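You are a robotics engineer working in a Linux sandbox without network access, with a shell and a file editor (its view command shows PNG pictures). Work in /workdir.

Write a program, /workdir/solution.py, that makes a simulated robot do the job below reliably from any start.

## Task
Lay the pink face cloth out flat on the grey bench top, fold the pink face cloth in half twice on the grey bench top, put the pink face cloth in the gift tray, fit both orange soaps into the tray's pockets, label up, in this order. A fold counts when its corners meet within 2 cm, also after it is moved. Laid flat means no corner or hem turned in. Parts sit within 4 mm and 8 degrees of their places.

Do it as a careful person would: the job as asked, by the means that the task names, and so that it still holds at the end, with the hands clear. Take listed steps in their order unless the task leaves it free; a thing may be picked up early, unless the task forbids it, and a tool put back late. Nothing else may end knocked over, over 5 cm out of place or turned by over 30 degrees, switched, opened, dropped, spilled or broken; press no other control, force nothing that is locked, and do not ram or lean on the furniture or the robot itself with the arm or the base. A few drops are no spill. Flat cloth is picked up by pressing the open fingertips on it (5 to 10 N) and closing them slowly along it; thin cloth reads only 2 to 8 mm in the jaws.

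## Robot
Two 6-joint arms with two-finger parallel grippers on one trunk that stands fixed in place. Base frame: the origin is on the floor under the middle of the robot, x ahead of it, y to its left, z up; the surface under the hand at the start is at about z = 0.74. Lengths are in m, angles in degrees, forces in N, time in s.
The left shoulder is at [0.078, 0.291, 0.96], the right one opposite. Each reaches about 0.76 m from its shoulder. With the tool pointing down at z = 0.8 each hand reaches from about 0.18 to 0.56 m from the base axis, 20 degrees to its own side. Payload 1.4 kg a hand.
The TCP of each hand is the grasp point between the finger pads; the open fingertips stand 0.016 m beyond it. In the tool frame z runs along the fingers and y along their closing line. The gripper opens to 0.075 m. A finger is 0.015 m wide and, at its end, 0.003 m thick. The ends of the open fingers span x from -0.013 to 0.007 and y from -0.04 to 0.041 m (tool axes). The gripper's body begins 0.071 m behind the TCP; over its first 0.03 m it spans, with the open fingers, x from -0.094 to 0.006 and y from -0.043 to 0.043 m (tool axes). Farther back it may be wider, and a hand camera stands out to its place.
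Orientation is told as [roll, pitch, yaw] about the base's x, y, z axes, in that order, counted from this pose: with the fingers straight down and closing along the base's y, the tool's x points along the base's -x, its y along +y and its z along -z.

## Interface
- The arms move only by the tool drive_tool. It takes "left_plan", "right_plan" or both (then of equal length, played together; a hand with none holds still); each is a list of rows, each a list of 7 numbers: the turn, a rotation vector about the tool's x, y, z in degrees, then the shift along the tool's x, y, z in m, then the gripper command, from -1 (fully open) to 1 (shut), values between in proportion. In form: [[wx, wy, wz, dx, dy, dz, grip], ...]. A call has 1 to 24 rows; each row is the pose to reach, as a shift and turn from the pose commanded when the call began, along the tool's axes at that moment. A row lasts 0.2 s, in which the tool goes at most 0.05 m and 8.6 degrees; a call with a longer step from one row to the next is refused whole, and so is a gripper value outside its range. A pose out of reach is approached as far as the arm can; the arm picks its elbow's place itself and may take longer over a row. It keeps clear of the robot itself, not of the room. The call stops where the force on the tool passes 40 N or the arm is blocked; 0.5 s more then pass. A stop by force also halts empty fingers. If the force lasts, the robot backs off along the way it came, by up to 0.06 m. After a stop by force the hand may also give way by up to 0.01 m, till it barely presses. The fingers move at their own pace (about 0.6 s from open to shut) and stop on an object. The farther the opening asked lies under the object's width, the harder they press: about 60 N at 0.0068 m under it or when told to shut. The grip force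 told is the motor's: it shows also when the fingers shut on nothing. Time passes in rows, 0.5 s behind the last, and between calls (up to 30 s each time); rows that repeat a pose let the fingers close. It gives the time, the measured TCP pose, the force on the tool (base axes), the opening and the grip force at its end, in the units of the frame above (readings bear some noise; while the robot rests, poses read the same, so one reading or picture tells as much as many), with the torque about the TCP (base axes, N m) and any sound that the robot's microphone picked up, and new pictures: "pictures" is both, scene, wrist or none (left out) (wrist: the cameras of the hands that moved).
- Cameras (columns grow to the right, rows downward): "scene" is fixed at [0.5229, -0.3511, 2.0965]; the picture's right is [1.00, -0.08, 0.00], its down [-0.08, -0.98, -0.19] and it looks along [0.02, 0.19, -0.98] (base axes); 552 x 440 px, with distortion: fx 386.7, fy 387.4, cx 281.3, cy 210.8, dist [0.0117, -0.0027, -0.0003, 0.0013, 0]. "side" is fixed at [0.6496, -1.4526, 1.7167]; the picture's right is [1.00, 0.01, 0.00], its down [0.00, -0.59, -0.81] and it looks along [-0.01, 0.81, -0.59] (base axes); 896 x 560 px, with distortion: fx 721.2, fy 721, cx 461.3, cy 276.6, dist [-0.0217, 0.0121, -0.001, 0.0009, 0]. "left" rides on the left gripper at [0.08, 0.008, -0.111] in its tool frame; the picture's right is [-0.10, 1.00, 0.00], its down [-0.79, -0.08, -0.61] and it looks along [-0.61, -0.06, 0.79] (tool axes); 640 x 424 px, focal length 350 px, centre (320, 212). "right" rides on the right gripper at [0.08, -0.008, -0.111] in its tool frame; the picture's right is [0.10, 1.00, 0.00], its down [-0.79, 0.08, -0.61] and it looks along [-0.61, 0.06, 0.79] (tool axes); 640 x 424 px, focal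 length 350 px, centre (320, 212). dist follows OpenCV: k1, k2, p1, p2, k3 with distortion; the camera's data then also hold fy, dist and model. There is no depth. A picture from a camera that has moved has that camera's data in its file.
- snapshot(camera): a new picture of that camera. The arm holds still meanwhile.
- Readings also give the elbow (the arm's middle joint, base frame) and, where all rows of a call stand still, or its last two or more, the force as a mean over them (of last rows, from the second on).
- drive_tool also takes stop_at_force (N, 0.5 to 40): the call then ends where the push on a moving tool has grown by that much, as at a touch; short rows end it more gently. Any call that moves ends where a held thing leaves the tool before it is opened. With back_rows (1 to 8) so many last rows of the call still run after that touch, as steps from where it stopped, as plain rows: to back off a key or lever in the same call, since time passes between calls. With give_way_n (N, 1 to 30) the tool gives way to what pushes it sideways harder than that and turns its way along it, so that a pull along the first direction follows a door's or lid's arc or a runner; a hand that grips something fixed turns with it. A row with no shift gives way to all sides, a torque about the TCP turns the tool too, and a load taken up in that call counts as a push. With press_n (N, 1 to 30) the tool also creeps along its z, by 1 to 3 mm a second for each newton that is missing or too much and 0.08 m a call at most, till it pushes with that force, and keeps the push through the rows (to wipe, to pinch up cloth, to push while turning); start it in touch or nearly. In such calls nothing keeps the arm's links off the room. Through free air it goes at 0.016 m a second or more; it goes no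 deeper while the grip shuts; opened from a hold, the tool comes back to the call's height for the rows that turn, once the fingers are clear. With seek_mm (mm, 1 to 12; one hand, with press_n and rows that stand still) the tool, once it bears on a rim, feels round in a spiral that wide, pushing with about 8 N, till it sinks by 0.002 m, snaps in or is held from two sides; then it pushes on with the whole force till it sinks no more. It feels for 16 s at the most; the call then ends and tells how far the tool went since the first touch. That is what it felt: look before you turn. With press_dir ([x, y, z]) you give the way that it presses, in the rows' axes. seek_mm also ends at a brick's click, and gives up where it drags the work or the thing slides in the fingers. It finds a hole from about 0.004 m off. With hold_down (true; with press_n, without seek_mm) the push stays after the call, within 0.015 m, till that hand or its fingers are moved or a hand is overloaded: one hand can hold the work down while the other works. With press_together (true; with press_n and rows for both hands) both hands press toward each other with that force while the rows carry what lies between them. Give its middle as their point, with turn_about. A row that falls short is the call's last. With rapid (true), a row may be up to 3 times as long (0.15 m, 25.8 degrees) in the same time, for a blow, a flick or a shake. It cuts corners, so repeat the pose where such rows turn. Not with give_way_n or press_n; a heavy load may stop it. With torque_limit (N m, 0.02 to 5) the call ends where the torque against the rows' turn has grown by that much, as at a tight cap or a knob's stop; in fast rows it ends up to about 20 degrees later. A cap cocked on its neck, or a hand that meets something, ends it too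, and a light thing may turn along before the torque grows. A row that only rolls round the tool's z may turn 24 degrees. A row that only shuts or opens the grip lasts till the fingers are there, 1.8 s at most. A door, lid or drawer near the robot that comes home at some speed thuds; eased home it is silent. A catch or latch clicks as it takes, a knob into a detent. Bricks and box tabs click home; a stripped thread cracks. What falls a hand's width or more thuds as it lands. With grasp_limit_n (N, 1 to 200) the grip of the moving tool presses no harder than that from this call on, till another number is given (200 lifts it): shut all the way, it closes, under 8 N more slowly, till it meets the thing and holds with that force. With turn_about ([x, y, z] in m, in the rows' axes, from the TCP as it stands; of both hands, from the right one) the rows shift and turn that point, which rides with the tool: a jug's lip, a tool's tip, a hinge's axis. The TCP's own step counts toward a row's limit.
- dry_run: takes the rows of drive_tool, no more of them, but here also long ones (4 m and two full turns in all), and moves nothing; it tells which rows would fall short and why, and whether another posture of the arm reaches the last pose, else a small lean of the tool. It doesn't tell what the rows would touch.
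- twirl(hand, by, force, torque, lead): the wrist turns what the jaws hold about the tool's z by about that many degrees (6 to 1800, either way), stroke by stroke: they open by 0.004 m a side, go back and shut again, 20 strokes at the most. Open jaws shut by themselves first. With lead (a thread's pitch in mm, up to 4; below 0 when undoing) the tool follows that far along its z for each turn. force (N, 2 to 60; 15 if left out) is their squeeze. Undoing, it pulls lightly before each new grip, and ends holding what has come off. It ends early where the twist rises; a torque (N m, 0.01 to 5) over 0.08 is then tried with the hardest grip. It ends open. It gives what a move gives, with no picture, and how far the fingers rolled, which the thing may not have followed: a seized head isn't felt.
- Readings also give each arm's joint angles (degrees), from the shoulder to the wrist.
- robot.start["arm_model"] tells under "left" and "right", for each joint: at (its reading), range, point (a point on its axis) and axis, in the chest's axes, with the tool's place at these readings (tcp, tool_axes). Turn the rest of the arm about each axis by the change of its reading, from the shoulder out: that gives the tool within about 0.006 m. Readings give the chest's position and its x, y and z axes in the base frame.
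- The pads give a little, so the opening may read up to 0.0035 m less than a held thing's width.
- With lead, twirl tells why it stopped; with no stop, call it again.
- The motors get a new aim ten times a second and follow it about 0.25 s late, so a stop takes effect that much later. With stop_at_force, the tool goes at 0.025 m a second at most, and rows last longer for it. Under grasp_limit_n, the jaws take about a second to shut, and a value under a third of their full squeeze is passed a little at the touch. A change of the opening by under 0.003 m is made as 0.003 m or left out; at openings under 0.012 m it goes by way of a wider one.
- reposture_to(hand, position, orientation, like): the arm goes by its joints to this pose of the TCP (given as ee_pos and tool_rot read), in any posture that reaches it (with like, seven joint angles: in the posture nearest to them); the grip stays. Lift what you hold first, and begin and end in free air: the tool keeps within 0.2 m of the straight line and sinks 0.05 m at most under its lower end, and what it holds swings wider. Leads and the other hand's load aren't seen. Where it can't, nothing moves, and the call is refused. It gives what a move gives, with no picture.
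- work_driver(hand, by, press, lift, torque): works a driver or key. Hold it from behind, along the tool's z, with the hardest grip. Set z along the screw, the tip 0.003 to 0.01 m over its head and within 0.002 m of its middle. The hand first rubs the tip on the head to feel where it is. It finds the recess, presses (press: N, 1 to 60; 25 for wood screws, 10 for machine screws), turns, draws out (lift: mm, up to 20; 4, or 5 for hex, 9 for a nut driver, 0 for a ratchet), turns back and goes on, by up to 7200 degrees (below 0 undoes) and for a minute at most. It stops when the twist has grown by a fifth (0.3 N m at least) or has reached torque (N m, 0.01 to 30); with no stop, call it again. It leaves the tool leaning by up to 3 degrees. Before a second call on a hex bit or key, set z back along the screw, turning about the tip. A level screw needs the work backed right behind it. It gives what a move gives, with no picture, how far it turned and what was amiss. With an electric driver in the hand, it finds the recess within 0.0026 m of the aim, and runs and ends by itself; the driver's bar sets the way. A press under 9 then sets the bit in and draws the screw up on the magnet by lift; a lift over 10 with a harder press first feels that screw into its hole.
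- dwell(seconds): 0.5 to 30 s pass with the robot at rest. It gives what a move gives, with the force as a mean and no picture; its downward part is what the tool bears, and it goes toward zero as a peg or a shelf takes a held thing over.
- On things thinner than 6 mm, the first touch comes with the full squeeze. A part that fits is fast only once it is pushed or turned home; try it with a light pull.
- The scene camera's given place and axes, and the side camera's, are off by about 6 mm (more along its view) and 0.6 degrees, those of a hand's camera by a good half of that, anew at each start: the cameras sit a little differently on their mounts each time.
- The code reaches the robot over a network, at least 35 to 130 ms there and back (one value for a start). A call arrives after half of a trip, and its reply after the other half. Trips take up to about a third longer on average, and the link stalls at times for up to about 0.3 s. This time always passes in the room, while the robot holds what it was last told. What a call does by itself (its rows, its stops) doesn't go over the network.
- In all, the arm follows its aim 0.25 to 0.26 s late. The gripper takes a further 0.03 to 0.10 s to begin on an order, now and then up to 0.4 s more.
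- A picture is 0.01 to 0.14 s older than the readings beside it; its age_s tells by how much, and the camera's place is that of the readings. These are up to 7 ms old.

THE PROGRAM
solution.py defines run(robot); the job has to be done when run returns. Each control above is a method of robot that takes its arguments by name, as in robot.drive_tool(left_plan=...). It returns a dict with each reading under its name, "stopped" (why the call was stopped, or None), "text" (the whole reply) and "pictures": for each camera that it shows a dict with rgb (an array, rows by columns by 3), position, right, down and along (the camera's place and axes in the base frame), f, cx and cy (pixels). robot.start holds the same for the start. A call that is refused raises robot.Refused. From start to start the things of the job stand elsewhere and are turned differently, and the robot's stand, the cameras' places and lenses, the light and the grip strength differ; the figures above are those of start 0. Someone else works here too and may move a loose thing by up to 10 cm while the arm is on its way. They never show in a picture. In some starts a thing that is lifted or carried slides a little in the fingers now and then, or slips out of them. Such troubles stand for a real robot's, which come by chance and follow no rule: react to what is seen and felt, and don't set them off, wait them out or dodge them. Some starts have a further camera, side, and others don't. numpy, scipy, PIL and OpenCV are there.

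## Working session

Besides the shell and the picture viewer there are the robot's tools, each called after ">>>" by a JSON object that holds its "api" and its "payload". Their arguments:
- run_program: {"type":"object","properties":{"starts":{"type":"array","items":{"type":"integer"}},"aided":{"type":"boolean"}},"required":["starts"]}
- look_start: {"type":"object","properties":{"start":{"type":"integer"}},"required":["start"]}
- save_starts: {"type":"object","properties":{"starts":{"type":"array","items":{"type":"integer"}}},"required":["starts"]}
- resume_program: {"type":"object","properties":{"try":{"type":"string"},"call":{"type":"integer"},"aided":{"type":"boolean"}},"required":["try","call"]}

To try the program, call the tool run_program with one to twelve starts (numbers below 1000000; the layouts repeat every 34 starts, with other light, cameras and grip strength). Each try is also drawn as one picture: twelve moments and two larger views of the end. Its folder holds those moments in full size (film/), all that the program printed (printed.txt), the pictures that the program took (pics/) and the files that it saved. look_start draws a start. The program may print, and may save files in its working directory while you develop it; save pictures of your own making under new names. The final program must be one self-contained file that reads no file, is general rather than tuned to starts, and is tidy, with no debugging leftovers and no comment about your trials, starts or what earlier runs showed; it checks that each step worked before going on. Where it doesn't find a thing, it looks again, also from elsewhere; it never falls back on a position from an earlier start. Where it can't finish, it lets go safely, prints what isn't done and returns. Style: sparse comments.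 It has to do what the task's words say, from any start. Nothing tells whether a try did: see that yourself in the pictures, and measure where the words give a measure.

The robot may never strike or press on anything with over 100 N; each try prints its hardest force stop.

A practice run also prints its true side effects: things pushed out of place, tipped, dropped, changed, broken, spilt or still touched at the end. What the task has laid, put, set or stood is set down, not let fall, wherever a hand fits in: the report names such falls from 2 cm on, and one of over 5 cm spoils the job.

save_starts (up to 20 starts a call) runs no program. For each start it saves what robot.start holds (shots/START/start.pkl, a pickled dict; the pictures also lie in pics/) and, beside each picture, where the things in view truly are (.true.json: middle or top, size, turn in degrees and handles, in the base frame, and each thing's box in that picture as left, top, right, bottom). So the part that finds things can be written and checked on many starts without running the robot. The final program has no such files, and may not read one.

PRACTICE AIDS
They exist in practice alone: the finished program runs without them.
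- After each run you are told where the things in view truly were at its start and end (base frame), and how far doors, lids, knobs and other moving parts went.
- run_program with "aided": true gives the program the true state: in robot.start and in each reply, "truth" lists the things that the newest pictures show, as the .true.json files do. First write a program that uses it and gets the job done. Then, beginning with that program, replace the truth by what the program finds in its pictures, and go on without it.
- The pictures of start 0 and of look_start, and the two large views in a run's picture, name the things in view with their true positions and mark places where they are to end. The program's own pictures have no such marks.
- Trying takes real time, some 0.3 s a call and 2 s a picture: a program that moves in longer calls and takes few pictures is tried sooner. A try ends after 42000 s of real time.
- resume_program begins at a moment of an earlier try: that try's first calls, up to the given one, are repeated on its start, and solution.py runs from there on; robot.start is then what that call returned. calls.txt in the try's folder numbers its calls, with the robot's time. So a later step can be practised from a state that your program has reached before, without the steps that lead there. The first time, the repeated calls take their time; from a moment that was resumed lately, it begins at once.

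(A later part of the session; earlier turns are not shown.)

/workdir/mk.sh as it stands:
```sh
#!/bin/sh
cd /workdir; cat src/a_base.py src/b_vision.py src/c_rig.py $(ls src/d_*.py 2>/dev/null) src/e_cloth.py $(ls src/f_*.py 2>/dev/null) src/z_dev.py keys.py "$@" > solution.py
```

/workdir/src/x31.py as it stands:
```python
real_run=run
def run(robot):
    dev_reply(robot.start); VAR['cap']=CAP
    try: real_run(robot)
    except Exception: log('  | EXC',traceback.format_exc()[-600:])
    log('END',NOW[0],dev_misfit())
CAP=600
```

```bash
cd /workdir; sed -n 420,770p src/e_cloth.py; cat src/g_run.py
```

```text
                yield self.hang_and_lay, *hold
        for drags in [self.drags_to_bring(outline, *hem[1:]) for hem in hems[:1]] + [self.drags_to_open(outline)]:
            for drag in self.within_reach(drags):
                yield self.drag, *drag
        yield self.shake_out,

    def spread(self, outline, tangled):
        """Work on the cloth till it lies flat where both hands can fold it."""
        stuck, best, idle = 0, 0.0, 6 * tangled
        for _ in range(40):
            if outline.is_flat() and self.near_corners(outline):
                return outline
            if outline.area > best + 0.002:
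                best, idle = outline.area, idle * (not best)
            if idle > (11 if outline.area > 0.7 * CLOTH ** 2 else 5) or self.touches_tray(outline):
                moves, best, idle = [(self.shake_out,)], 0.0, -1
            else:
                moves = list(itertools.islice(self.moves(outline, stuck), stuck // 2 + 1))
            move, *details = moves[stuck // 2 % len(moves)]
            before, outline = outline, self.attempt(move, outline, *details)
            stuck, idle = stuck + 1 if outline.is_like(before) else 0, idle + 1
        raise Failed('the cloth does not lie flat')

    # Folding

    def frame_of(self, outline, ahead=None):
        """The outline's corners, near left, near right, far right, far left, and its axes."""
        quad = outline.quad()
        quad = np.roll(quad, -int(np.argmin((quad + np.roll(quad, -1, 0)) @ (self.ahead if ahead is None else ahead))), 0)
        return quad, unit(quad[2] + quad[3] - quad[0] - quad[1]), unit(quad[0] + quad[3] - quad[1] - quad[2])

    def steady(self, hand, *poses, least=-12):
        """Orientations of one pitch for the fingertips at places (xy, yaw, roll), or None."""
        for pitch in sorted(range(least, 45, 2), key=abs):
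            turns = [tool(yaw, pitch, roll) for _, yaw, roll in poses]
            places = [xy + self.shift[hand] for xy, *_ in poses]
            if all(reaches(hand, over(xy + k * unit(xy - base_of(hand)[:2]), z, R), R)
                   for xy, R in zip(places, turns) for k, z in ((-0.006, -0.02), (0.012, 0), (0.012, 0.04))):
                return turns
        return None

    def near_corners(self, outline):
        """The pinches for the first fold, if the flat cloth lies well for it."""
        quad, u, v = self.frame_of(outline)
        if norm((quad[0] + quad[1]) / 2 - self.near) > 0.07 or u @ self.ahead < 0.95:
            return None
        spots = {}
        for hand, corner in zip(HANDS, quad):
            s = SIGN[hand]
            at, yaw = corner - s * 0.022 * v + 0.036 * u, bearing(-s * v)
            turns = self.steady(hand, (at - 0.019 * u, yaw, s * 5), (corner - s * 0.022 * v + 0.13 * u, yaw, 0), least=14)
            if not turns:
                return None
            spots[hand] = Spot(at, corner, turns[1], u, 0.003)
        return spots

    def unroll(self, pins, level, width, rock=0.0, sweep=0.0):
        """Undo a pinch: one finger pins the layers down while the other lets their edge out.

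        The pinning finger leaves by a `sweep` over the edge, which lays it down if it still stands.
        """
        def stop(spot, w, z, out):
            xy, *rest = spot.stop(w, z, rock * w)
            return xy - out * sweep * spot.inward, *rest

        def stops(*steps):
            return {h: [stop(s, w, self.floor[h] + level + z, out) for w, z, out in steps] for h, s in pins.items()}

        widths = np.linspace(0.014, width, math.ceil((width - 0.014) / 0.009) + 1)
        self.carry(stops(*[(w, 0, 0) for w in widths]), hold=1)
        dev_phase(self, 'open', len(pins) % 2 + 1)  #DEV
        self.carry(stops((width, 0.009, 0), (width, 0.018, 0.1), (width, 0.025, 0.8), (width, 0.047, 1)))
        dev_phase(self, 'swept', len(pins) % 2 + 1)  #DEV

    def pat(self, pins, aside, level):
        """Pat the top layer beside the pins from the inside out, which lays down a ridge that a pinch has left."""
        dev_pat(self, 'prepat', pins)  #DEV
        steps = [(x, z, 0.008) for x in (0.022, 0.008, -0.006, -0.02) for z in (0.023, 0, 0, 0.023)]
        steps = [(0.022, 0.048, 0.008), *steps, (-0.02, 0.03, 0.03)]
        self.carry({h: [(s.at + aside + x * s.inward, self.floor[h] + level + z, w, s.R) for x, z, w in steps]
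                    for h, s in pins.items()}, None, 0.009)
        dev_pat(self, 'patted', pins)  #DEV

    def spans(self, hands, way, layers):
        """The length of the fold's lower part as each hand sees it, or None."""
        spans = []
        for hand in hands:
            out = left_of(way) * SIGN[hand]
            heights = self.lift[hand] + self.floor[hand] + np.array([0.001 + 0.004 * layers, 0.011 * layers])
            spans.append(span_of(self.rig.hand_view(hand), tips(*self.rig.pose(hand))[:2], way, out, heights))
        log('  SPAN', [s and round(1000 * s, 1) for s in spans], 0)  #DEV
        return None if None in spans else np.array(spans)

    def lay_on(self, shape, marks, ends, turns, way, layers, stages):
        """Bring held edges down on `ends` by sight, steeply so that nothing slides, and let them unroll.

        Each stage is (stops, search, trust, spans, gains). The cameras look along the hem and judge that
        distance poorly, so it counts only by a share. The crease is steered to `spans` from the far edge.
        The gains are for its place, for its slant, and for taking back what earlier stages have pulled.
        """
        rig, start, side, ends, pulled = self.rig, dict(self.shift), left_of(way), dict(ends), 0.0

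        def approach(*stops, **options):
            return self.carry({h: [(xy - x * way, self.floor[h] + z) for x, z in stops] for h, xy in ends.items()},
                              turns, 0.015, hold=1, **options)

        for stops, search, trust, wanted, gains in stages:
            if not approach(*stops):
                break
            if search < 0.03:
                rig.settle(list(ends), 0.002, 2)
            rig.stay(list(ends), pictures='wrist')
            before = dict(self.shift)
            for hand in ends:
                self.sight(hand, shape, marks[hand], 0.022, search, self.floor[hand] + EDGE[layers] + 0.001)
            seen = np.array([self.shift[h] - start[h] for h in ends])
            # Where the lower layer has swung round, the upper one unrolls aslant.
            swing = (seen[0] - seen[1]) @ way + 0.021 if len(seen) > 1 else 0.0
            aside = trust * np.clip(seen.mean(0) @ side + 0.22 * swing, -0.025, 0.025)
            log('  ASIDE', round(1000 * swing), (seen @ side * 1000).round(), round(1000 * aside))  #DEV
            for hand, change in zip(ends, seen):
                self.shift[hand] = self.shift[hand] + (aside - change @ side) * side
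            spans = self.spans(ends, way, layers) if wanted else None
            if spans is not None and abs(spans - wanted).max() < 0.025:
                lag, moved = spans - wanted, np.mean([self.shift[h] - before[h] for h in ends], 0) @ way
                pull = gains[0] * lag.mean() - moved - gains[2] * pulled
                slant, pulled = gains[1] * np.clip(lag[0] - lag[-1], -0.01, 0.01), pulled + pull
                ends = {h: xy + (pull + SIGN[h] * slant) * way - 0.3 * slant * side for h, xy in ends.items()}
            dev_track('lay', self, *VAR['uv'])  #DEV
        else:
            level = 0.003 + 0.005 * layers
            pins = {h: Spot(xy - 0.003 * way, None, tool(yaw_of(turns[h]), pitch_of(turns[h])), -way)
                    for h, xy in ends.items()}
            if approach((0.005, 0.018 + 0.008 * layers), (0, 0.004 + 0.008 * layers)):
                dev_phase(self, 'low', layers)  #DEV
                self.carry({h: [(*s.stop(0.006, self.floor[h] + level)[:2], None, s.R)] for h, s in pins.items()},
                           None, 0.008, hold=1)
                dev_phase(self, 'pin', layers)  #DEV
                self.unroll(pins, level, 0.04 + 0.006 * layers, -0.3, 0.03 * (layers == 1))
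                self.pat(pins, 0.03 * (layers - 1) * side, 0.008 * layers - 0.003)
        self.shift = start

    def first_fold(self, outline):
        """Lift the near hem till the rest has slid closer, then lay it on the far hem."""
        log('FOLD1')  #DEV
        quad, u, v = self.frame_of(outline)
        dev_order(quad); VAR['uv'] = u, v  #DEV
        spots = self.near_corners(outline)
        if not self.pinch(quad, spots, 0.048, exact=True):
            return
        slid, ends = quad - 0.115 * u, {}
        marks, turns = dict(zip(HANDS, slid[:1:-1])), {h: s.R for h, s in spots.items()}
        for hand, spot in spots.items():
            grip = spot.at - spot.mark
            short = grip @ u + 0.0042 + 0.0051 * SIGN[hand]
            # The upper layer is set off to the right, as the inner layers creep out in the second fold.
            ends[hand] = marks[hand] - short * u + (grip @ v - 0.017) * v
            log('BITE', hand, round(1000 * grip @ u), round(1000 * grip @ v), self.rig.width(hand))  #DEV
        if self.carry({h: [(s.at + 0.003 * u, 0.03), (s.at - 0.04 * u, 0.145)] for h, s in spots.items()}, turns):
            self.lay_on(slid, marks, ends, turns, u, 1,
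                        [([(0.101, 0.085), (0.091, 0.06)], 0.06, 0.4, None, None),
                         ([(0.062, 0.075), (0.04, 0.068)], 0.04, 0.9, (0.1294, 0.1383), (1.3, 0.25, 0)),
                         ([(0.04, 0.068)], 0.03, 0.95, (0.1289, 0.1363), (1.2, 0.25, 0)),
                         ([(0.022, 0.055), (0.015, 0.044)], 0.02, 0.95, (0.1239, 0.1283), (0.6, 0.5, 0)),
                         ([(0.012, 0.04)], 0.02, 0.95, (0.1234, 0.1273), (1.3, 0.25, 0.42))])

    def drift(self, quad, u, v, R):
        """How much farther ahead the left hand finds the first crease at its right end than at its left one."""
        ahead = []
        for corner, inward in ((quad[1], v), (quad[0], -v)):
            spot = Spot(corner + 0.04 * inward + 0.035 * u, corner + 0.035 * inward, R)
            if not self.hover(quad, {'left': spot}, 0.053, 4, 0.03):
                return 0.0
            ahead.append(self.shift['left'] @ u)
        log('DRIFT', round(1000 * (ahead[0] - ahead[1]), 1))  #DEV
        return np.clip(ahead[0] - ahead[1], -0.012, 0.012)

    def second_fold(self, outline, least):
        """Lay the strip's left end on its right one, if the jaws hold a thickness of at `least` that."""
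        log('FOLD2')  #DEV
        rig, hand, bite, inset = self.rig, 'left', 0.039, 0.05
        quad, u, v = self.frame_of(outline)
        VAR['uv'] = u, v  #DEV
        left, right = unit(quad[0] - quad[3]), unit(quad[1] - quad[2])
        edge, end = quad[3] + inset * left, quad[2] + inset * right
        turns = self.steady(hand, (edge, bearing(u), 0), (end + bite * v, bearing(u), 0), least=0)
        if not turns:
            return self.slide(quad, self.place(0.09, 0))
        spot = Spot(edge - bite * v, quad[3] + 0.5 * inset * left, turns[0], -v, 0.006)
        drift = self.drift(quad, u, v, turns[0])
        if not self.pinch(quad, {hand: spot}, bite + 0.014, 2, True, push=8.0):
            return
        # The hand keeps its distance from the first crease.
        crease = unit(quad[0] - quad[1])
        end = spot.at + ((end + edge - 2 * spot.at) @ v + 0.004) * crease + 0.55 * drift * u
        rise = [(spot.at + f * (end - spot.at), z) for f, z in ((0.3, 0.085), (0.45, 0.095))]
        if (self.carry({hand: [(spot.at - 0.004 * v, 0.025, None, spot.stop(0, 0)[3])]}) and rig.width(hand) > least
                and self.carry({hand: rise}, {hand: turns[0]}) and rig.width(hand) > least):
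            self.lay_on(quad, {hand: quad[2]}, {hand: end}, {hand: turns[1]}, -v, 2,
                        [([(0.062, 0.096)], 0.06, 0.2, None, None),
                         ([(0.042, 0.088), (0.022, 0.07)], 0.04, 0.2, (0.1357,), (0.9, 0, 0)),
                         ([(0.011, 0.053)], 0.02, 0.2, (0.1317,), (1.0, 0, 0))])
        else:
            log('NOTE thin', rig.width(hand))  #DEV
            # The lower layer is slipping out: draw the end back taut and let it settle.
            self.carry({hand: [(spot.at + 0.008 * v, 0.04, None, turns[0])]})
            self.carry({hand: [(spot.at + 0.02 * v, 0.04, 0.04), (spot.at + 0.035 * v, 0.05, 0.06)]},
                       {hand: turns[0]}, 0.008)

    # Stowing

    def slide(self, quad, to):
        """Press the open fingers on the folded cloth and shift it as a whole."""
        log('SLIDE', quad.mean(0), to)  #DEV
        at = quad.mean(0)
        for hand in sorted(HANDS, key=lambda h: norm(at - base_of(h)[:2])):
            yaw = bearing(at - base_of(hand)[:2])
            turns = self.steady(hand, (at, yaw, 0), (to, yaw, 0))
            if turns:
                break
        else:
            raise Failed('the folded cloth is out of reach')
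        turn = {hand: turns[0]}
        if (self.hover(quad, {hand: Spot(at, at, turns[0])}, 0.056, 4, 0.07)
                and self.carry({hand: [(at, 0.012)]}, turn, 0.01)
                and self.carry({hand: [(at, 0.009)]}, turn, push=5.0, hold=1)):
            self.carry({hand: [(to, 0.009)]}, turn, 0.01, push=5.0, hold=1)

    def in_tray(self, points):
        return (points - self.tray[0][:2]) @ self.tray[1][:2, :2]

    def overhang(self, points):
        """How far the points reach beyond the tray's bed."""
        return abs(self.in_tray(points) - BED[:2]).max() - HALF_BED

    def stow_plan(self, at, inward, off):
        """How best to pinch the packet at a place and land it: (orientation, turn in the tray), or None."""
        hand, plans, yaw = 'right', [], bearing(inward) - 90
        poses = (at - 0.025 * inward, yaw, 8), (at, yaw, 40)
        for turn in (0, 90, 180, 270):
            end, trail = landing(self.tray, turn, off)
            azimuth, final = bearing(end - base_of(hand)[:2]), bearing(trail) - 90
            if abs(wrap(final - azimuth)) < 100:
                both = self.steady(hand, *poses, (end, final, 35), (end + 0.06 * trail, final, 40),
                                   (end - 0.025 * trail, final, 10), least=-4)
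                turns = both or self.steady(hand, *poses, least=-4)
                if turns:
                    pitch = pitch_of(turns[0])
                    plans.append((abs(pitch) + 50 * (not both) + 0.1 * abs(wrap(final - yaw)), tool(yaw, pitch), turn))
        log('  plans', [(round(c), round(pitch_of(R)), t) for c, R, t in plans])  #DEV
        return min(plans, key=lambda p: p[0])[1:] if plans else None

    def stow(self, outline, least):
        """Scoop the packet up beside its open corner and draw it down into the tray."""
        log('STOW')  #DEV
        rig, hand, bite = self.rig, 'right', 0.054
        quad, u, v = self.frame_of(outline, self.spine)
        at, axes = quad[1] + 0.02 * unit(quad[0] - quad[1]) + bite * u, np.array([u, v])
        plan = self.stow_plan(at, u, axes @ (at - quad.mean(0)))
        if not plan:
            return self.slide(quad, self.place(0.06, -0.07))
        R, turn = plan
        spot = Spot(at, quad[1] + 0.02 * v, R, u, 0.012)

        def goal(tray):
            end, trail = landing(tray, turn, axes @ (spot.at - quad.mean(0)))
            return Spot(end, None, rz(math.radians(bearing(trail) - bearing(u))) @ R, trail, 0.008, spot.trim)

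        def down(*stops, **options):
            return self.carry({hand: [(end.at + x * end.inward + y * left_of(end.inward),
                                       self.floor[hand] + BED_LEVEL + z, None,
                                       end.stop(0, 0, 0.004 * (z > 0.03))[3]) for x, y, z in stops]}, **options)

        # The tray is sighted by the hand that is to land the packet, while its view is still free.
        end = goal(self.tray)
        above = self.paths({hand: [((end.at + points_of(self.tray, BED)[:2]) / 2, 0.13)]}, {hand: end.R})
        rig.travel({hand: above[hand][0][:2]}, 0.06, hold=1, pictures='wrist')
        shift = np.r_[self.shift[hand], 0]
        seen = sight_tray(rig.hand_view(hand), (self.tray[0] + shift, self.tray[1]), 0.8)
        seen = seen and levelled(seen, tips(*rig.pose(hand)))
        log('  tray', None if seen is None else (seen[0] - self.tray[0] - shift) * 1000, DBG); DBG.clear()  #DEV
        if not self.pinch(quad, {hand: spot}, bite + 0.018, 4, True, 8.0):
            return
        rig.stay([hand], pictures='wrist'); dev_state('held', u, v)  #DEV
        if rig.width(hand) < least:
            log('NOTE thin', rig.width(hand))  #DEV
            return self.unroll({hand: spot}, 0.013, bite + 0.012)
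        end = goal(self.tray if seen is None else (seen[0] - np.r_[self.shift[hand], 0], seen[1]))
        if not (self.carry({hand: [(spot.at + x * u, z) for x, z in ((0.005, 0.045), (0.025, 0.095), (0.03, 0.18))]},
                           {hand: spot.stop(0, 0)[3]})
                and down(DESCENT[0], step=0.025, hold=1)):
            return
        now = find_tray(rig.fixed_view(), 0.5)
        log('  tray now', None if now is None else (now[0] - self.tray[0]) * 1000, DBG); DBG.clear()  #DEV
        if now is not None and norm(points_of(now, BED) - points_of(self.tray, BED)) > 0.022:
            log('NOTE tray moved', now[0] - self.tray[0])  #DEV
            # With the hand over it, the tray's square bed may be seen a quarter turn off.
            swung = bearing(now[1][:, 0]) - bearing(self.tray[1][:, 0])
            turn += wrap(swung, 90) - swung
            end = goal(now)
            down(DESCENT[0], step=0.025, hold=1)
        if VAR.get('watch'): return VAR['watch'](self, down, end, bite)  #DEV
        if down(*DESCENT[1:-2], step=0.012) and down(*DESCENT[-2:], step=0.01, hold=1):
            self.spine = end.inward
            rig.stay([hand], pictures='wrist'); dev_state('down', self.spine, left_of(self.spine))  #DEV
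            self.unroll({hand: end}, 0.015 + BED_LEVEL, bite + 0.012)
            rig.stay([hand], pictures='wrist')  #DEV
            VAR['landed'] = end, self.tray if seen is None else (seen[0] - np.r_[self.shift[hand], 0], seen[1])  #DEV

    # The whole

    def fold(self, outline):
        """Fold the flat cloth twice."""
        outline = self.attempt(self.first_fold, outline)
        dev_state('fold1', *VAR['uv'])  #DEV
        for least in (0.0058, 0.0058, 0.0058, 0.003, 0.003):
            if not outline.is_folded(1, 0.5):
                break
            self.spine = left_of(self.frame_of(outline)[1])
            outline = self.attempt(self.second_fold, outline, least)
            dev_state('fold2', self.spine, left_of(self.spine))  #DEV
        return outline

    def put_in(self, outline):
        """Stow the packet as long as it lies folded on the bench."""
        for least in (0.007, 0.007, 0.007, 0.005, 0.005):
            if not outline.is_folded(0.5, 0.5) or self.touches_tray(outline):
                break
            outline = self.attempt(self.stow, outline, least)
            dev_state('stow', self.spine, left_of(self.spine)); dev_tray(self, outline)  #DEV
        return outline

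    def touches_tray(self, outline):
        return (abs(self.in_tray(outline.points)) < TRAY[:2] - 0.004).all(1).any()

    def finish(self):
        """Spread, fold and stow the cloth, beginning anew whenever it comes undone."""
        outline = self.look()
        for rounds in range(8):
            outline = self.spread(outline, rounds and outline.area < 0.56 * CLOTH ** 2)
            outline = self.put_in(self.fold(outline))
            if outline.is_folded(0.5, 0.5) and self.overhang(outline.points) < 0.012:
                return
        raise Failed('the cloth does not lie folded in the tray')


def run(robot):
    rig = Rig(robot)
    cloth, soaps = Cloth(rig), Soaps(rig)
    left = ['folding the cloth and putting it in the tray', 'fitting the soaps']
    try:
        for step in (cloth.finish, soaps.fill):
            step()
            left.pop(0)
    except (Failed, robot.Refused) as why:
        print(f'Not done: {" and ".join(left)} ({why}).')
    try:
        cloth.let_go()
        rig.park()
    except (Failed, robot.Refused) as why:
        print(f'The hands could not be parked ({why}).')
```

```bash
cd /workdir; ./mk.sh src/g_run.py src/x31.py; W=0.0104 SEQ="[0,1,2,3,4,4,6]" timeout 550 python3 fake.py 4 | tail -20; grep EXC -A12 log.txt
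```

```text
Not done: fitting the soaps (a soap is not to be seen).
4 312.20000000000005
```

```bash
cd /workdir; cat q.py; python3 q.py 079 080 081; cat src/z_dev.py
```

```text
import re,glob,sys,numpy as np
def nums(s): return [float(x) for x in re.findall(r'-?\d+\.?\d*',s)]
def rows(runs):
  out=[]
  for r in runs:
    for f in sorted(glob.glob(f'runs/{r}_start*/log.txt')):
        c=dict(name=f.split('/')[1].replace('_start','_'),notes=[]); ph=None
        for l in open(f):
            l=l.rstrip().replace('np.float64','')
            if l in('FOLD1','FOLD2','STOW'): ph=l
            if l.startswith(('NOTE','SHAKE','SLIDE')) or 'stopped in' in l: c['notes'].append((ph or '-')[-1]+':'+l.replace('NOTE ','').strip(" |['")[:12])
            if l.startswith('ST '):
                t=l.split()[1]; n=nums(l.split(t)[1].replace('B-A','').replace('C-D',''))
                if t=='fold1': c['f1']=np.array(n[:4])
                elif 'max=' in l and (t=='fold2' or t not in c or t=='stow'): c[t]=np.array(n[:6]); c[t+'m']=n[6]; c[t+'z']=n[7:11]
            if l.startswith('BED'): c['bed']=nums(l)
            if ph=='STOW' and l.startswith('  pinch'): c['w']=float(re.search(r'w=([\d.]+)',l)[1])*1000; c['ez']=nums(l.split('e=')[1])[2]
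            if ph=='STOW' and l.startswith('  gauge'): c['g']=nums(l)
            if ph=='STOW' and l.startswith('  LEVEL'): c['lev']=nums(l)[1:]
        out.append(c)
  return out
f=lambda v:' '.join(f'{int(round(x)):3d}' for x in v)
if __name__=='__main__':
  R=rows(sys.argv[1:])
  for c in R:
    if 'stow' in c: print(c['name'],'f1',f(c['f1']),'|f2',f(c['fold2']),f"m{c['fold2m']:.0f}",'|d',f(c['stow']-c['fold2']),f"M{c['stowm']:.0f}",'|held',f(c['held']),f"w{c['w']:.1f} ez{c['ez']:.0f} ar{c['bed'][4]:.3f}",*c['notes'])
    else: print(c['name'],'f1',f(c.get('f1',[])),'|f2',f(c.get('fold2',[])),*c['notes'])
  S=[c for c in R if 'stow' in c and c['stowm']<35]
  for k,v in (('f1',[c['f1'] for c in S]),('f2',[c['fold2'] for c in S]),('d',[c['stow']-c['fold2'] for c in S]),('fin',[c['stow'] for c in S]),('bed',[c['bed'][:4] for c in S])):
    print(k.ljust(4),np.round(np.mean(v,0),1).tolist(),np.round(np.std(v,0),1).tolist())
  v=np.array([c['stow'] for c in S]); CD=v[:,2:4]-v[:,4:6]; CB=v[:,2:4]-v[:,0:2]
  print('fin CD',CD.mean(0).round(1),CD.std(0).round(1),'CB',CB.mean(0).round(1),CB.std(0).round(1),'ok',sum(c['stowm']<=20 for c in S),'of',len(R))
079_851 f1   4 -11   5 -13 |f2 -11  -4 -11   2   3   2 m16 |d   1  -1   0   1   3  -5 M18 |held   1  -8  -7   0  -5  -1 w11.2 ez10 ar0.270
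079_852 f1   0 -14  -8 -12 |f2 -11   0 -34   9 -11   2 m35 |d   0 -11  10 -12  -3 -15 M24 |held  -1   2   2  12  -8   5 w9.4 ez5 ar0.274 -:level right 
079_854 f1   8 -14   5 -15 |f2 -11  -6 -10  -2   1   7 m18 |d   3  -2  -4  -2  -2  -7 M14 |held  -4  -6  -7   0 -19   6 w11.0 ez8 ar0.261 1:again
079_856 f1   0 -16   4 -17 |f2 -14   4 -13   2   1   2 m14 |d   2   0  -2   2  -3  -5 M16 |held  -6   0 -13   2 -17   2 w9.9 ez9 ar0.277 -:level right  W:again W:again
079_858 f1  -3 -14  -1 -16 |f2 -13   4  -7   0  -7   7 m14 |d   1   4   3  -3   4  -5 M14 |held  -4   4 -22   0 -20   7 w10.6 ez1 ar0.259
079_860 f1   5 -10   6 -12 |f2 -11  -5 -13  -2  -7   3 m13 |d  -1   0   0   0  -1  -4 M13 |held   0  -9  -7  -7 -10  -2 w11.0 ez8 ar0.263
079_861 f1   5  -8   2 -11 |f2 -10  -5  -6 -10   5 -10 m15 |d   0  -1  -2  -2   2  -9 M21 |held  -7  -7 -16  -9 -20  -9 w10.1 ez3 ar0.270
079_863 f1  -1 -15  -5  -9 |f2 -12   0 -13   9  -1  10 m16 |d  -1   0  -4   2  -2  -6 M20 |held   3  -2  -8   4 -16  10 w10.3 ez4 ar0.261 1:stopped in r
079_864 f1  -2 -11   9 -15 |f2 -11   0 -10  -4   0   3 m12 |d  -2  -3  -6  -4  -9  -7 M18 |held  -4   1 -15  -3 -19   5 w9.8 ez3 ar0.271 W:again
079_866 f1  -2 -16  -4 -15 |f2 -16   3 -11   3  -8  13 m16 |d  -7   1 -10   0 -10 -11 M23 |held   6  -2 -10  -2  -8   3 w8.5 ez4 ar0.264
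079_870 f1  -2 -17   5 -22 |f2 -16   2 -10  -4  -4   0 m16 |d   5   2   3   2   4  -5 M14 |held  -7   4 -18   2 -19   1 w10.9 ez4 ar0.261
079_873 f1   5  -9   6 -17 |f2 -10  -4 -10  -3   3  -2 m13 |d  -2   1   1  -3  -3 -11 M15 |held  -9  -3 -18   1 -17   0 w10.4 ez8 ar0.260 -:level right  W:again
080_877 f1   0 -13   6 -15 |f2 -11   1  -9   3   5   2 m16 |d  -1   1  -1   0   4  -8 M22 |held  -1  -1 -11   2  -9  -1 w10.2 ez9 ar0.269 2:thin 0.0054
080_879 f1  -2 -14  -1 -12 |f2 -12   2 -11  11   1  10 m16 |d   1   2   1   3   4  -9 M20 |held   1  -3  -4   7  -8   3 w11.1 ez5 ar0.287 1:stopped in r W:again
080_885 f1  |f2  -:doubled -:doubled -:SHAKE left [
080_886 f1   1 -14   6 -15 |f2 -13  -2 -12  -2  -8   5 m13 |d   0  -2   1 -10   0 -15 M16 |held  -2  -2  -8  -2 -20   4 w9.5 ez4 ar0.263
080_888 f1  13  -8   3  -7 |f2  -8 -11  -7  -5   8  -6 m17 |d  -1  -2  -3  -4  -2  -9 M17 |held  -7  -7 -15  -2 -13  -4 w11.5 ez9 ar0.270
080_890 f1   0 -15   4 -13 |f2 -14   2 -12   6   2   6 m17 |d   3  -3   0  -6   0 -10 M15 |held  -1  -3  -6   0  -8   5 w11.0 ez10 ar0.273 -:level right  -:stopped in r 1:again 2:again W:again
080_892 f1  -1 -12   2 -13 |f2 -12   2 -13  12  -2  11 m17 |d   0   2   1  -2   2  -9 M15 |held  -1   1  -5   9 -11  11 w10.9 ez2 ar0.271
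080_894 f1  -2 -16  10 -18 |f2 -16   2 -14   3  -6   5 m16 |d  -1  -5  -2  -7  -2 -11 M17 |held   1  -2 -15   7  -9   2 w10.8 ez8 ar0.259 -:doubled
080_895 f1  -1 -14  11 -16 |f2 -13   2 -11  -2   1   3 m14 |d   3   3   1   3   4  -5 M16 |held  -8   3 -16   1 -20   5 w10.4 ez4 ar0.262
080_897 f1   4 -11  10 -14 |f2 -10  -4 -15   4  -3  12 m17 |d   4  -2   4   2   5  -7 M13 |held  -6  -3 -12   6 -23  12 w11.2 ez4 ar0.265 1:again
080_898 f1  -1 -15  15 -18 |f2 -14  -3  -9  -6  -7  10 m17 |d   1   0   0  -4   2  -8 M13 |held  -5  -2 -25  -6 -20   5 w9.9 ez1 ar0.260
080_900 f1  -3 -19  -1 -17 |f2 -17   6 -13  10  -8   7 m18 |d   0   1   0   1   1  -6 M18 |held   0   4 -19  15 -15   6 w9.5 ez4 ar0.278 1:stopped in r
081_918 f1  -6 -15   0 -14 |f2 -13   7 -12  15   1   9 m19 |d   2   1  -1   0   2  -6 M20 |held   0   5  -6  15 -14  10 w10.8 ez6 ar0.279
081_921 f1   5 -13  16 -12 |f2 -12  -6 -12  -6   2   8 m20 |d  -6  -5  -5 -10  -2 -17 M23 |held  -6  -7 -20   1 -10   3 w10.1 ez12 ar0.261
081_923 f1   2  -8   2  -9 |f2  -9  -1  -8  -3   9  -5 m18 |d  -6  -5  -7  -4  -8 -14 M21 |held  -5  -6 -11  -6 -17 -14 w8.7 ez5 ar0.266 2:again
081_925 f1  -2 -16   6 -15 |f2 -14   3 -11   3  -1   5 m14 |d   4   0   2  -4   7 -12 M19 |held   0  -1 -10   2  -4  -1 w11.6 ez5 ar0.272
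081_927 f1  15  -8  11 -12 |f2  -7 -15 -10  -5  -5   7 m22 |d   7   4   1  -6   1 -10 M14 |held -14 -10 -19   0 -27   6 w10.8 ez4 ar0.261 1:again W:stopped in r
081_930 f1   6  -8  15 -16 |f2  -8  -5  -9  -4   5   3 m16 |d  -2   1   1  -2   2  -7 M17 |held  -1  -8  -5  -6  -5   1 w11.1 ez11 ar0.261 -:level right  1:level right  1:stopped in r W:again
081_933 f1  -1 -14   8 -17 |f2 -13   4 -14   3  -5   6 m14 |d   0   2   0   0  -5  -6 M14 |held   2  -1  -7   1 -13   3 w9.7 ez6 ar0.266 1:level left -
081_935 f1   0 -13  12 -14 |f2 -10  -3 -10  -4   2   3 m13 |d  -3   1  -4   5  -4  -2 M14 |held  -5  -3 -14  -2 -23   6 w12.2 ez13 ar0.262 W:again
081_937 f1  -2 -18  16 -20 |f2 -16   4 -18   8 -10  14 m20 |d -14  -2 -16  -6 -26  -7 M36 |held  -3   2  -8   5 -29  16 w10.3 ez8 ar0.269 1:again 2:thin 0.0057
081_939 f1   5  -6  13 -12 |f2  -6  -6  -6  -8   7  -3 m14 |d   0  -5   5 -15   9 -24 M32 |held  -6  -7 -13 -10 -14  -6 w10.4 ez6 ar0.231 W:again W:tray moved [
081_940 f1   0 -12  -4 -12 |f2 -13   0 -16   6  -9   9 m17 |d   1   5   4   2   3  -5 M15 |held   0   2  -7   8 -14  10 w10.9 ez6 ar0.265 1:again
081_942 f1  -4 -16  14 -16 |f2 -12   3 -11   8  -3  23 m23 |d  10  -7   1  -9   4 -12 M17 |held  -1   2  -5   4  -4  18 w10.4 ez3 ar0.253 1:again 2:thin 0.0052 W:again
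f1   [1.3, -12.8, 5.4, -14.1] [4.5, 3.1, 6.1, 2.9]
f2   [-11.9, -1.0, -11.6, 1.1, -1.1, 4.9] [2.5, 4.7, 4.6, 6.2, 5.2, 6.1]
d    [0.4, -0.7, -0.4, -2.5, 0.2, -8.9] [3.4, 3.3, 3.7, 4.6, 4.3, 4.3]
fin  [-11.4, -1.6, -11.9, -1.4, -0.9, -4.0] [4.1, 6.0, 4.3, 8.5, 6.9, 7.8]
bed  [-78.8, 70.7, -85.7, 57.3] [7.1, 6.2, 8.1, 8.6]
fin CD [-11.    2.6] [5.  6.5] CB [-0.5  0.3] [4.1 6. ] ok 27 of 36
import time, traceback
np.set_printoptions(precision=3, suppress=True, linewidth=220)
LOG = open('log.txt', 'w'); T0 = time.time(); TRUTH = {}; NOW = [0]; VAR = {}
def log(*a): print(*a, file=LOG, flush=True)
def dev_reply(r):
    NOW[0] = r.get('time_s', NOW[0])
    soaps = []
    for t in r.get('truth') or []:
        TRUTH[t['name']] = t
        if 'guest soap' in t['name']: soaps.append(t)
    if soaps: TRUTH['soaps'] = soaps
    extra = [l for l in r['text'].split('\n') if l.startswith(('stopped', 'left hand', 'right hand', 'sound', 'heard'))]
    if extra: log('  |', str(extra)[:230])
def dev_show(rig, hands, tag):
    for h in ([hands] if isinstance(hands, str) else hands):
        p, R = rig.pose(h); L = rig.reply
        log(f"  {tag:7s} t={L['time_s']:.0f} {h[0]} p={p} e={((p - rig.arms[h].goal[0]) * 1000).round(1)} rot={np.round(L[h + '_tool_rot'])} F={np.round(L.get(h + '_mean force', L[h + '_wrist_force']))} w={L[h + '_width']} ff={L[h + '_finger_force']}")
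def dev_side(rig):
    try: dev_reply(rig.robot.snapshot(camera='side'))
    except Exception: pass
def dev_outline(o):
    c = TRUTH.get('pink face cloth'); s = ''
    if c:
        oc = np.array(c['own_corners']); s = f"open={c['lies_open']} top={c['top_z']} oc={oc.round(3).tolist()}"
    log(f"LOOK t={NOW[0]:.0f}/{time.time() - T0:.0f} area={o.area / CLOTH ** 2:.2f} angles={[round(k.angle) for k in o.corners]} {s}")
def dev_gaps(tag, u, v):
    c = TRUTH.get('pink face cloth')
    if not c: return
    oc = np.array(c['own_corners']); B = np.array([u, v])
    log('GAPS', tag, ' '.join(f"{i}-{j}:{((B @ (oc[i, :2] - oc[j, :2])) * 1000).round().astype(int).tolist()}" for i, j in ((1, 0), (2, 3), (0, 3), (1, 2))), 'z', ((oc[:, 2] - BENCH) * 1000).round().astype(int).tolist(), 'max', round(1000 * max(norm(a[:2] - b[:2]) for a in oc for b in oc)))
def which(robot):
    k = np.array(robot.start['pictures']['scene']['position'])
    return min(KEYS, key=lambda i: np.linalg.norm(KEYS[i] - k))

def dev_pose(pose): return f"{(pose[0] * 1000).round(1)} {Rot.from_matrix(pose[1]).as_euler('xyz', degrees=True).round(1)}".replace('  ', ' ')
def dev_misfit():
    t = TRUTH.get('wooden gift tray')
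    if not t: return ''
    tray = level_pose(t['centre'], 0.772, t['yaw'])
    fits = [(misfit(level_pose(s['centre'], s['centre'][2], s['yaw']), tray, k), s['tilt']) for s in TRUTH.get('soaps', []) for k in (0, 1)]
    return ' '.join(f"true {(f[0][0] * 1000).round(1)} {f[0][1]:.0f} {f[1]}" for f in fits if norm(f[0][0][:2]) < 0.04) + f" tray {t['centre'][:2]} {t['yaw']}"

def dev_resync(rig):
    for h in HANDS:
        R = tool(55 * SIGN[h]); p = over((0.21, 0.53 * SIGN[h]), 0.17, R)
        rig.reply = rig.robot.reposture_to(hand=h, position=p.tolist(), orientation=Rot.from_matrix(R @ DOWN).as_euler('xyz', degrees=True).tolist())
        rig.arms[h].sent = rig.arms[h].goal = (p, R)
def true_pairs(u, v):
    """fold 1: {hand: top - bottom}"""
    oc = np.array(TRUTH['pink face cloth']['own_corners']); k = np.argsort(-oc[:, :2] @ v); out = {}
    for h, pair in zip(HANDS, (k[:2], k[2:])):
        b, t = pair[np.argsort(oc[pair, 2])]; out[h] = (t, b)
    return out
def dev_state(tag, u, v):
    c = TRUTH['pink face cloth']; oc = np.array(c['own_corners']); B = np.array([u, v]); P = VAR.get('pairs')
    if not P: return
    r = lambda a: np.round(np.asarray(a) * 1000).astype(int).tolist()
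    A, Bq, C, D = P['right'][1], P['right'][0], P['left'][0], P['left'][1]
    d = lambda i, j: r(B @ (oc[i, :2] - oc[j, :2]))
    far = norm(oc[A, :2] - oc[D, :2]) > 0.15
    log('ST', tag, f"B-A{d(Bq, A)} C-D{d(C, D)}" if far else f"B{d(Bq, A)} C{d(C, A)} D{d(D, A)} max={round(1000 * max(norm(a[:2] - b[:2]) for a in oc for b in oc))}",
        'z', r(oc[[A, Bq, C, D], 2] - BENCH), 'A', r(B @ oc[A, :2]), *(['D', r(B @ oc[D, :2])] if far else []), 'top', r(c['top_z'] - BENCH), f't={NOW[0]:.0f}')
    SHOTS.append((NOW[0], tag, oc[[A, Bq, C, D]].tolist())); __import__('json').dump(SHOTS, open('shots.json', 'w'))
SHOTS = []
dev_gaps = dev_state
def dev_track(tag, job, u, v):
    """own corners (ordered as at the flat look) and fingertips, in u, v"""
    oc = np.array(TRUTH['pink face cloth']['own_corners'])[VAR['order']]; B = np.array([u, v])
    r = lambda a: np.round(np.asarray(a) * 1000).astype(int).tolist()
    f = lambda p: r(np.r_[B @ p[:2], p[2] - BENCH])
    log('TR', tag, 'L tip', f(tips(*job.rig.pose('left'))), 'C', f(oc[0]), 'D', f(oc[3]), 'sh', r(B @ job.shift['left']), '| R tip', f(tips(*job.rig.pose('right'))), 'B', f(oc[1]), 'A', f(oc[2]), 'sh', r(B @ job.shift['right']), 'top', r(TRUTH['pink face cloth']['top_z'] - BENCH))
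def dev_order(quad):
    oc = np.array(TRUTH['pink face cloth']['own_corners'])[:, :2]
    VAR['order'] = k = [int(np.argmin(np.linalg.norm((oc - oc.mean(0)) - (q - quad.mean(0)), axis=1))) for q in quad]
    VAR['pairs'] = dict(left=(k[0], k[3]), right=(k[1], k[2]))
def dev_bite(job, spots, u, v):
    job.rig.stay(HANDS, pictures='wrist'); dev_reply(job.rig.robot.snapshot(camera='scene')); dev_track('pinch', job, u, v)
    oc = np.array(TRUTH['pink face cloth']['own_corners'])[VAR['order']]
    log('BITE', *[f"{h[0]} gauged {(s.at - s.mark) @ u * 1000:.0f} true {265 - (oc[j, :2] - oc[i, :2]) @ u * 1000:.0f}" for (h, s), (i, j) in zip(spots.items(), ((0, 3), (1, 2)))])
def dev_view(job, tag, hand, xy, way):
    P = VAR['pairs']; oc = np.array(TRUTH['pink face cloth']['own_corners'])[[P['right'][1], P['right'][0], P['left'][0], P['left'][1]]]
    rig = job.rig; pic = dict(rig.reply['pictures'][hand]); pic['rgb'] = np.asarray(pic['rgb'], np.uint8)
    __import__('pickle').dump(dict(pic=pic, pose=rig.pose(hand), hand=hand, xy=xy + job.shift[hand], way=way, oc=oc, mounts=rig.arms[hand].mounts, floor=job.floor[hand]), open(f'view_{tag}_{NOW[0]:.0f}.pkl', 'wb'))
    log('  view', tag, hand)

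def dev_tray(job, o):
    w = job.spine; c = points_of(job.tray, BED)[:2]; rel = (o.points - c) @ np.array([w, left_of(w)]).T
    log('BED along', (rel[:, 0].min() * 1000).round(), (rel[:, 0].max() * 1000).round(), 'across', (rel[:, 1].min() * 1000).round(), (rel[:, 1].max() * 1000).round(), 'area', round(o.area / CLOTH ** 2, 3), 'overhang', round(job.overhang(o.points), 3), 'tray', job.tray[0][:2].round(3))
def quiet(f):
    def g(*a, **k):
        try: return f(*a, **k)
        except (KeyError, TypeError): return None
    return g
dev_state, dev_track, dev_order, dev_misfit = map(quiet, (dev_state, dev_track, dev_order, dev_misfit))
def dev_crease(job, quad, u, v, turns):
    if not VAR.get('crease'): return
    rig, keep, out = job.rig, dict(job.shift), []
    for corner, s, R in ((quad[1], 1, turns[1]), (quad[0], -1, turns[0])):
        spot = Spot(corner + s * 0.04 * v + 0.035 * u, corner + s * 0.035 * v, R)
        above = lambda z: job.paths({'left': [spot.stop(0.053, z)]})
        rig.travel({'left': above(0.07)['left'][0][:2]}, 0.053, then=above(0.035), hold=1)
        rig.settle(['left'], 0.003, 2); rig.stay(['left'], pictures='wrist')
        c = job.sight('left', quad, spot.mark, 0.03, z=0.011)
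        out += [np.array([u, v]) @ (job.shift['left'] - keep['left']) * 1000 if c is not None else None]
        job.shift = dict(keep); rig.rise(['left'], 0.07)
    log('CREASE', out)

def dev_phase(job, tag, layers):
    if VAR.get('phase') and layers == 1 and 'uv' in VAR:
        job.rig.stay(HANDS, pictures='wrist'); dev_track(tag, job, *VAR['uv']); dev_show(job.rig, HANDS, tag)

def dev_pat(job, tag, pins):
    job.rig.stay(list(pins), pictures='wrist'); w = pins['left'].inward
    dev_state(tag + str(3 - len(pins)), *(VAR['uv'] if len(pins) == 2 else (w, left_of(w))))
```

```bash
cd /workdir; ls runs | sed 's/_start.*//' | sort -u | tail -25 | tr '\n' ' '; grep -l "NOTE thin" runs/0[678]*/log.txt; awk '/^FOLD2/,/^STOW/' runs/081_start942/log.txt | cut -c1-210
```

```text
057 058 059 060 061 062 063 064 065 066 067 068 069 070 071 072 073 074 075 076 077 078 079 080 081 runs/061_start728/log.txt
runs/063_start694/log.txt
runs/063_start704/log.txt
runs/068_start713/log.txt
runs/074_start756/log.txt
runs/080_start877/log.txt
runs/081_start937/log.txt
runs/081_start942/log.txt
FOLD2
  sight left [ 1. -4.] [7. 1.] 0.94
  sight left [-2.  0.] [ 8. -3.] 0.94
  sight left [ 4. -5.] [ 6. -3.] 0.95
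  sight left [-1. -2.] [10. -8.] 0.95
DRIFT -3.6
  sight left [-1.  8.] [  9. -10.] 0.91
  sight left [-1.  1.] [ 8. -2.] 0.9
  touch   t=185 l p=[0.44  0.335 0.762] e=[-2.5  2.4  0. ] rot=[-14.   1.  -4.] F=[-3. -1.  7.] w=0.0528 ff=0.1
  level left -1.4 -2.4
  touch   t=189 l p=[0.442 0.329 0.759] e=[-0.8 -0.7  3.7] rot=[-1.  0. -4.] F=[-2.  0.  8.] w=0.053 ff=0.3
  sight left [-2. -1.] [ 7. -1.] 0.8
  gauge l in=-0.4 side=-0.7 level=5.6
  LEVEL l layers=2 bench=0.1 step=3.2 trim=-4.2
  pinch   t=193 l p=[0.439 0.317 0.757] e=[-1.4  9.4  2.8] rot=[-16.   1.  -4.] F=[ 1.  3. 11.] w=0.0066 ff=32.4
  carry   t=194 l p=[0.437 0.306 0.774] e=[-2.9  2.4 -3.3] rot=[-17.   1.  -4.] F=[-1.  1. -4.] w=0.006 ff=29.7
  carry   t=196 l p=[0.429 0.213 0.846] e=[-3.7 -1.2 -3. ] rot=[-1.  1. -5.] F=[-1. -0. -5.] w=0.0052 ff=58.0
NOTE thin 0.0052
  carry   t=198 l p=[0.439 0.309 0.796] e=[-0.9 -1.   2.2] rot=[-1.  0. -4.] F=[ 0. -1.  2.] w=0.0052 ff=57.7
  carry   t=200 l p=[0.437 0.339 0.801] e=[-5.3  1.4 -2.6] rot=[ 0.  1. -4.] F=[-1. -1. -5.] w=0.06 ff=0.0
LOOK t=203/344 area=0.54 angles=[101, 127, 98, 97] open=0.53 top=0.756 oc=[[0.483, 0.351, 0.743], [0.477, 0.086, 0.743], [0.472, 0.071, 0.75], [0.497, 0.336, 0.743]]
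ST fold2 B-A[-15, 4] C-D[-14, -15] z [3, 10, 3, 3] A [124, -469] D [389, -453] top 16 t=203
FOLD2
  sight left [ 0. -1.] [ 7. -2.] 0.95
  sight left [-2. -1.] [ 7. -3.] 0.94
  sight left [ 7. -2.] [ 5. -4.] 0.96
  sight left [-1. -5.] [12. -6.] 0.95
DRIFT -6.5
  sight left [-3.  8.] [ 11. -11.] 0.91
  sight left [-2.  1.] [ 8. -3.] 0.9
  touch   t=222 l p=[0.444 0.347 0.762] e=[-0.5  1.7  1.3] rot=[-14.   0.  -4.] F=[-6. -3.  7.] w=0.0528 ff=0.0
  level left -0.1 -2.5
  touch   t=226 l p=[0.447 0.34  0.759] e=[ 2.9 -2.4  3.9] rot=[-2. -1. -4.] F=[-1.  0.  7.] w=0.053 ff=0.0
  sight left [-7. -1.] [ 6. -2.] 0.85
  gauge l in=0.8 side=3.3 level=6.0
  LEVEL l layers=2 bench=0.0 step=3.6 trim=-3.7
  pinch   t=229 l p=[0.444 0.33  0.757] e=[-1.  10.7  2.9] rot=[-16.   0.  -4.] F=[-1.  2. 11.] w=0.0068 ff=30.9
  carry   t=230 l p=[0.444 0.317 0.775] e=[-0.7  2.8 -2.2] rot=[-18.   0.  -4.] F=[ 4.  2. -2.] w=0.0064 ff=27.5
  carry   t=233 l p=[0.433 0.223 0.846] e=[-3.6 -2.4 -2.7] rot=[-1.  1. -5.] F=[-0.  1. -4.] w=0.0062 ff=27.2
  carry   t=234 l p=[0.428 0.178 0.854] e=[-3.8 -1.8  1.4] rot=[-1.  1. -4.] F=[-9.  3. -1.] w=0.0062 ff=27.3
  sight left [ 6. 14.] [ 6. -4.] 0.97
  ASIDE 0 [5.] 1
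TR lay L tip [413, 212, 98] C [457, 224, 110] D [437, 229, 98] sh [7, 11] | R tip [240, -505, 171] B [467, 120, 10] A [471, 132, 3] sh [12, -6] top 125
  carry   t=237 l p=[0.43  0.152 0.829] e=[-0.3 -2.5  2. ] rot=[-1.  0. -4.] F=[-5.  2.  1.] w=0.0062 ff=26.7
  sight left [ 4. -3.] [ 8. 10.] 0.97
  ASIDE 0 [5.] 1
  SPAN [np.float64(138.6)] 0
TR lay L tip [418, 185, 72] C [462, 200, 85] D [442, 204, 73] sh [7, 8] | R tip [240, -505, 172] B [467, 120, 10] A [471, 132, 3] sh [12, -6] top 99
  carry   t=239 l p=[0.432 0.138 0.812] e=[ 2.3 -3.3  2.9] rot=[-1. -1. -4.] F=[-2.  2.  2.] w=0.0062 ff=26.9
  sight left [2. 0.] [8. 8.] 0.96
  ASIDE 0 [3.] 1
  SPAN [np.float64(135.3)] 0
TR lay L tip [416, 175, 54] C [461, 189, 67] D [441, 193, 55] sh [7, 8] | R tip [240, -505, 172] B [467, 120, 10] A [471, 132, 3] sh [12, -6] top 81
  carry   t=243 l p=[0.426 0.126 0.778] e=[-2.  -0.5  1.1] rot=[ 0.  0. -4.] F=[1. 1. 4.] w=0.0062 ff=26.8
  carry   t=244 l p=[0.426 0.126 0.774] e=[-1.9 -1.   4.7] rot=[ 0.  0. -4.] F=[0. 0. 6.] w=0.0062 ff=26.8
  carry   t=246 l p=[0.424 0.112 0.78 ] e=[-2.9  2.   3.5] rot=[-17.   1.  -4.] F=[-2.  2. -1.] w=0.0516 ff=0.2
  carry   t=248 l p=[0.424 0.111 0.821] e=[-2.2  1.2 -3. ] rot=[-18.   1.  -4.] F=[ 0.  2. -3.] w=0.0516 ff=0.0
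ST prepat2 B[-12, 3] C[-10, 8] D[0, 25] max=25 z [3, 10, 26, 31] A [138, -476] top 39 t=249
  carry   t=259 l p=[0.454 0.109 0.796] e=[-2.4  1.7 -3.2] rot=[ 1.  1. -4.] F=[ 0.  0. -3.] w=0.0304 ff=0.0
ST patted2 B[-12, 3] C[-11, 8] D[-3, 23] max=23 z [3, 10, 24, 25] A [138, -478] top 38 t=260
LOOK t=265/461 area=0.27 angles=[98, 100, 100, 103] open=0.27 top=0.778 oc=[[0.465, 0.098, 0.765], [0.488, 0.099, 0.743], [0.484, 0.087, 0.75], [0.479, 0.089, 0.764]]
ST fold2 B[-12, 3] C[-11, 8] D[-3, 23] max=23 z [3, 10, 24, 25] A [136, -479] top 38 t=265
STOW
```

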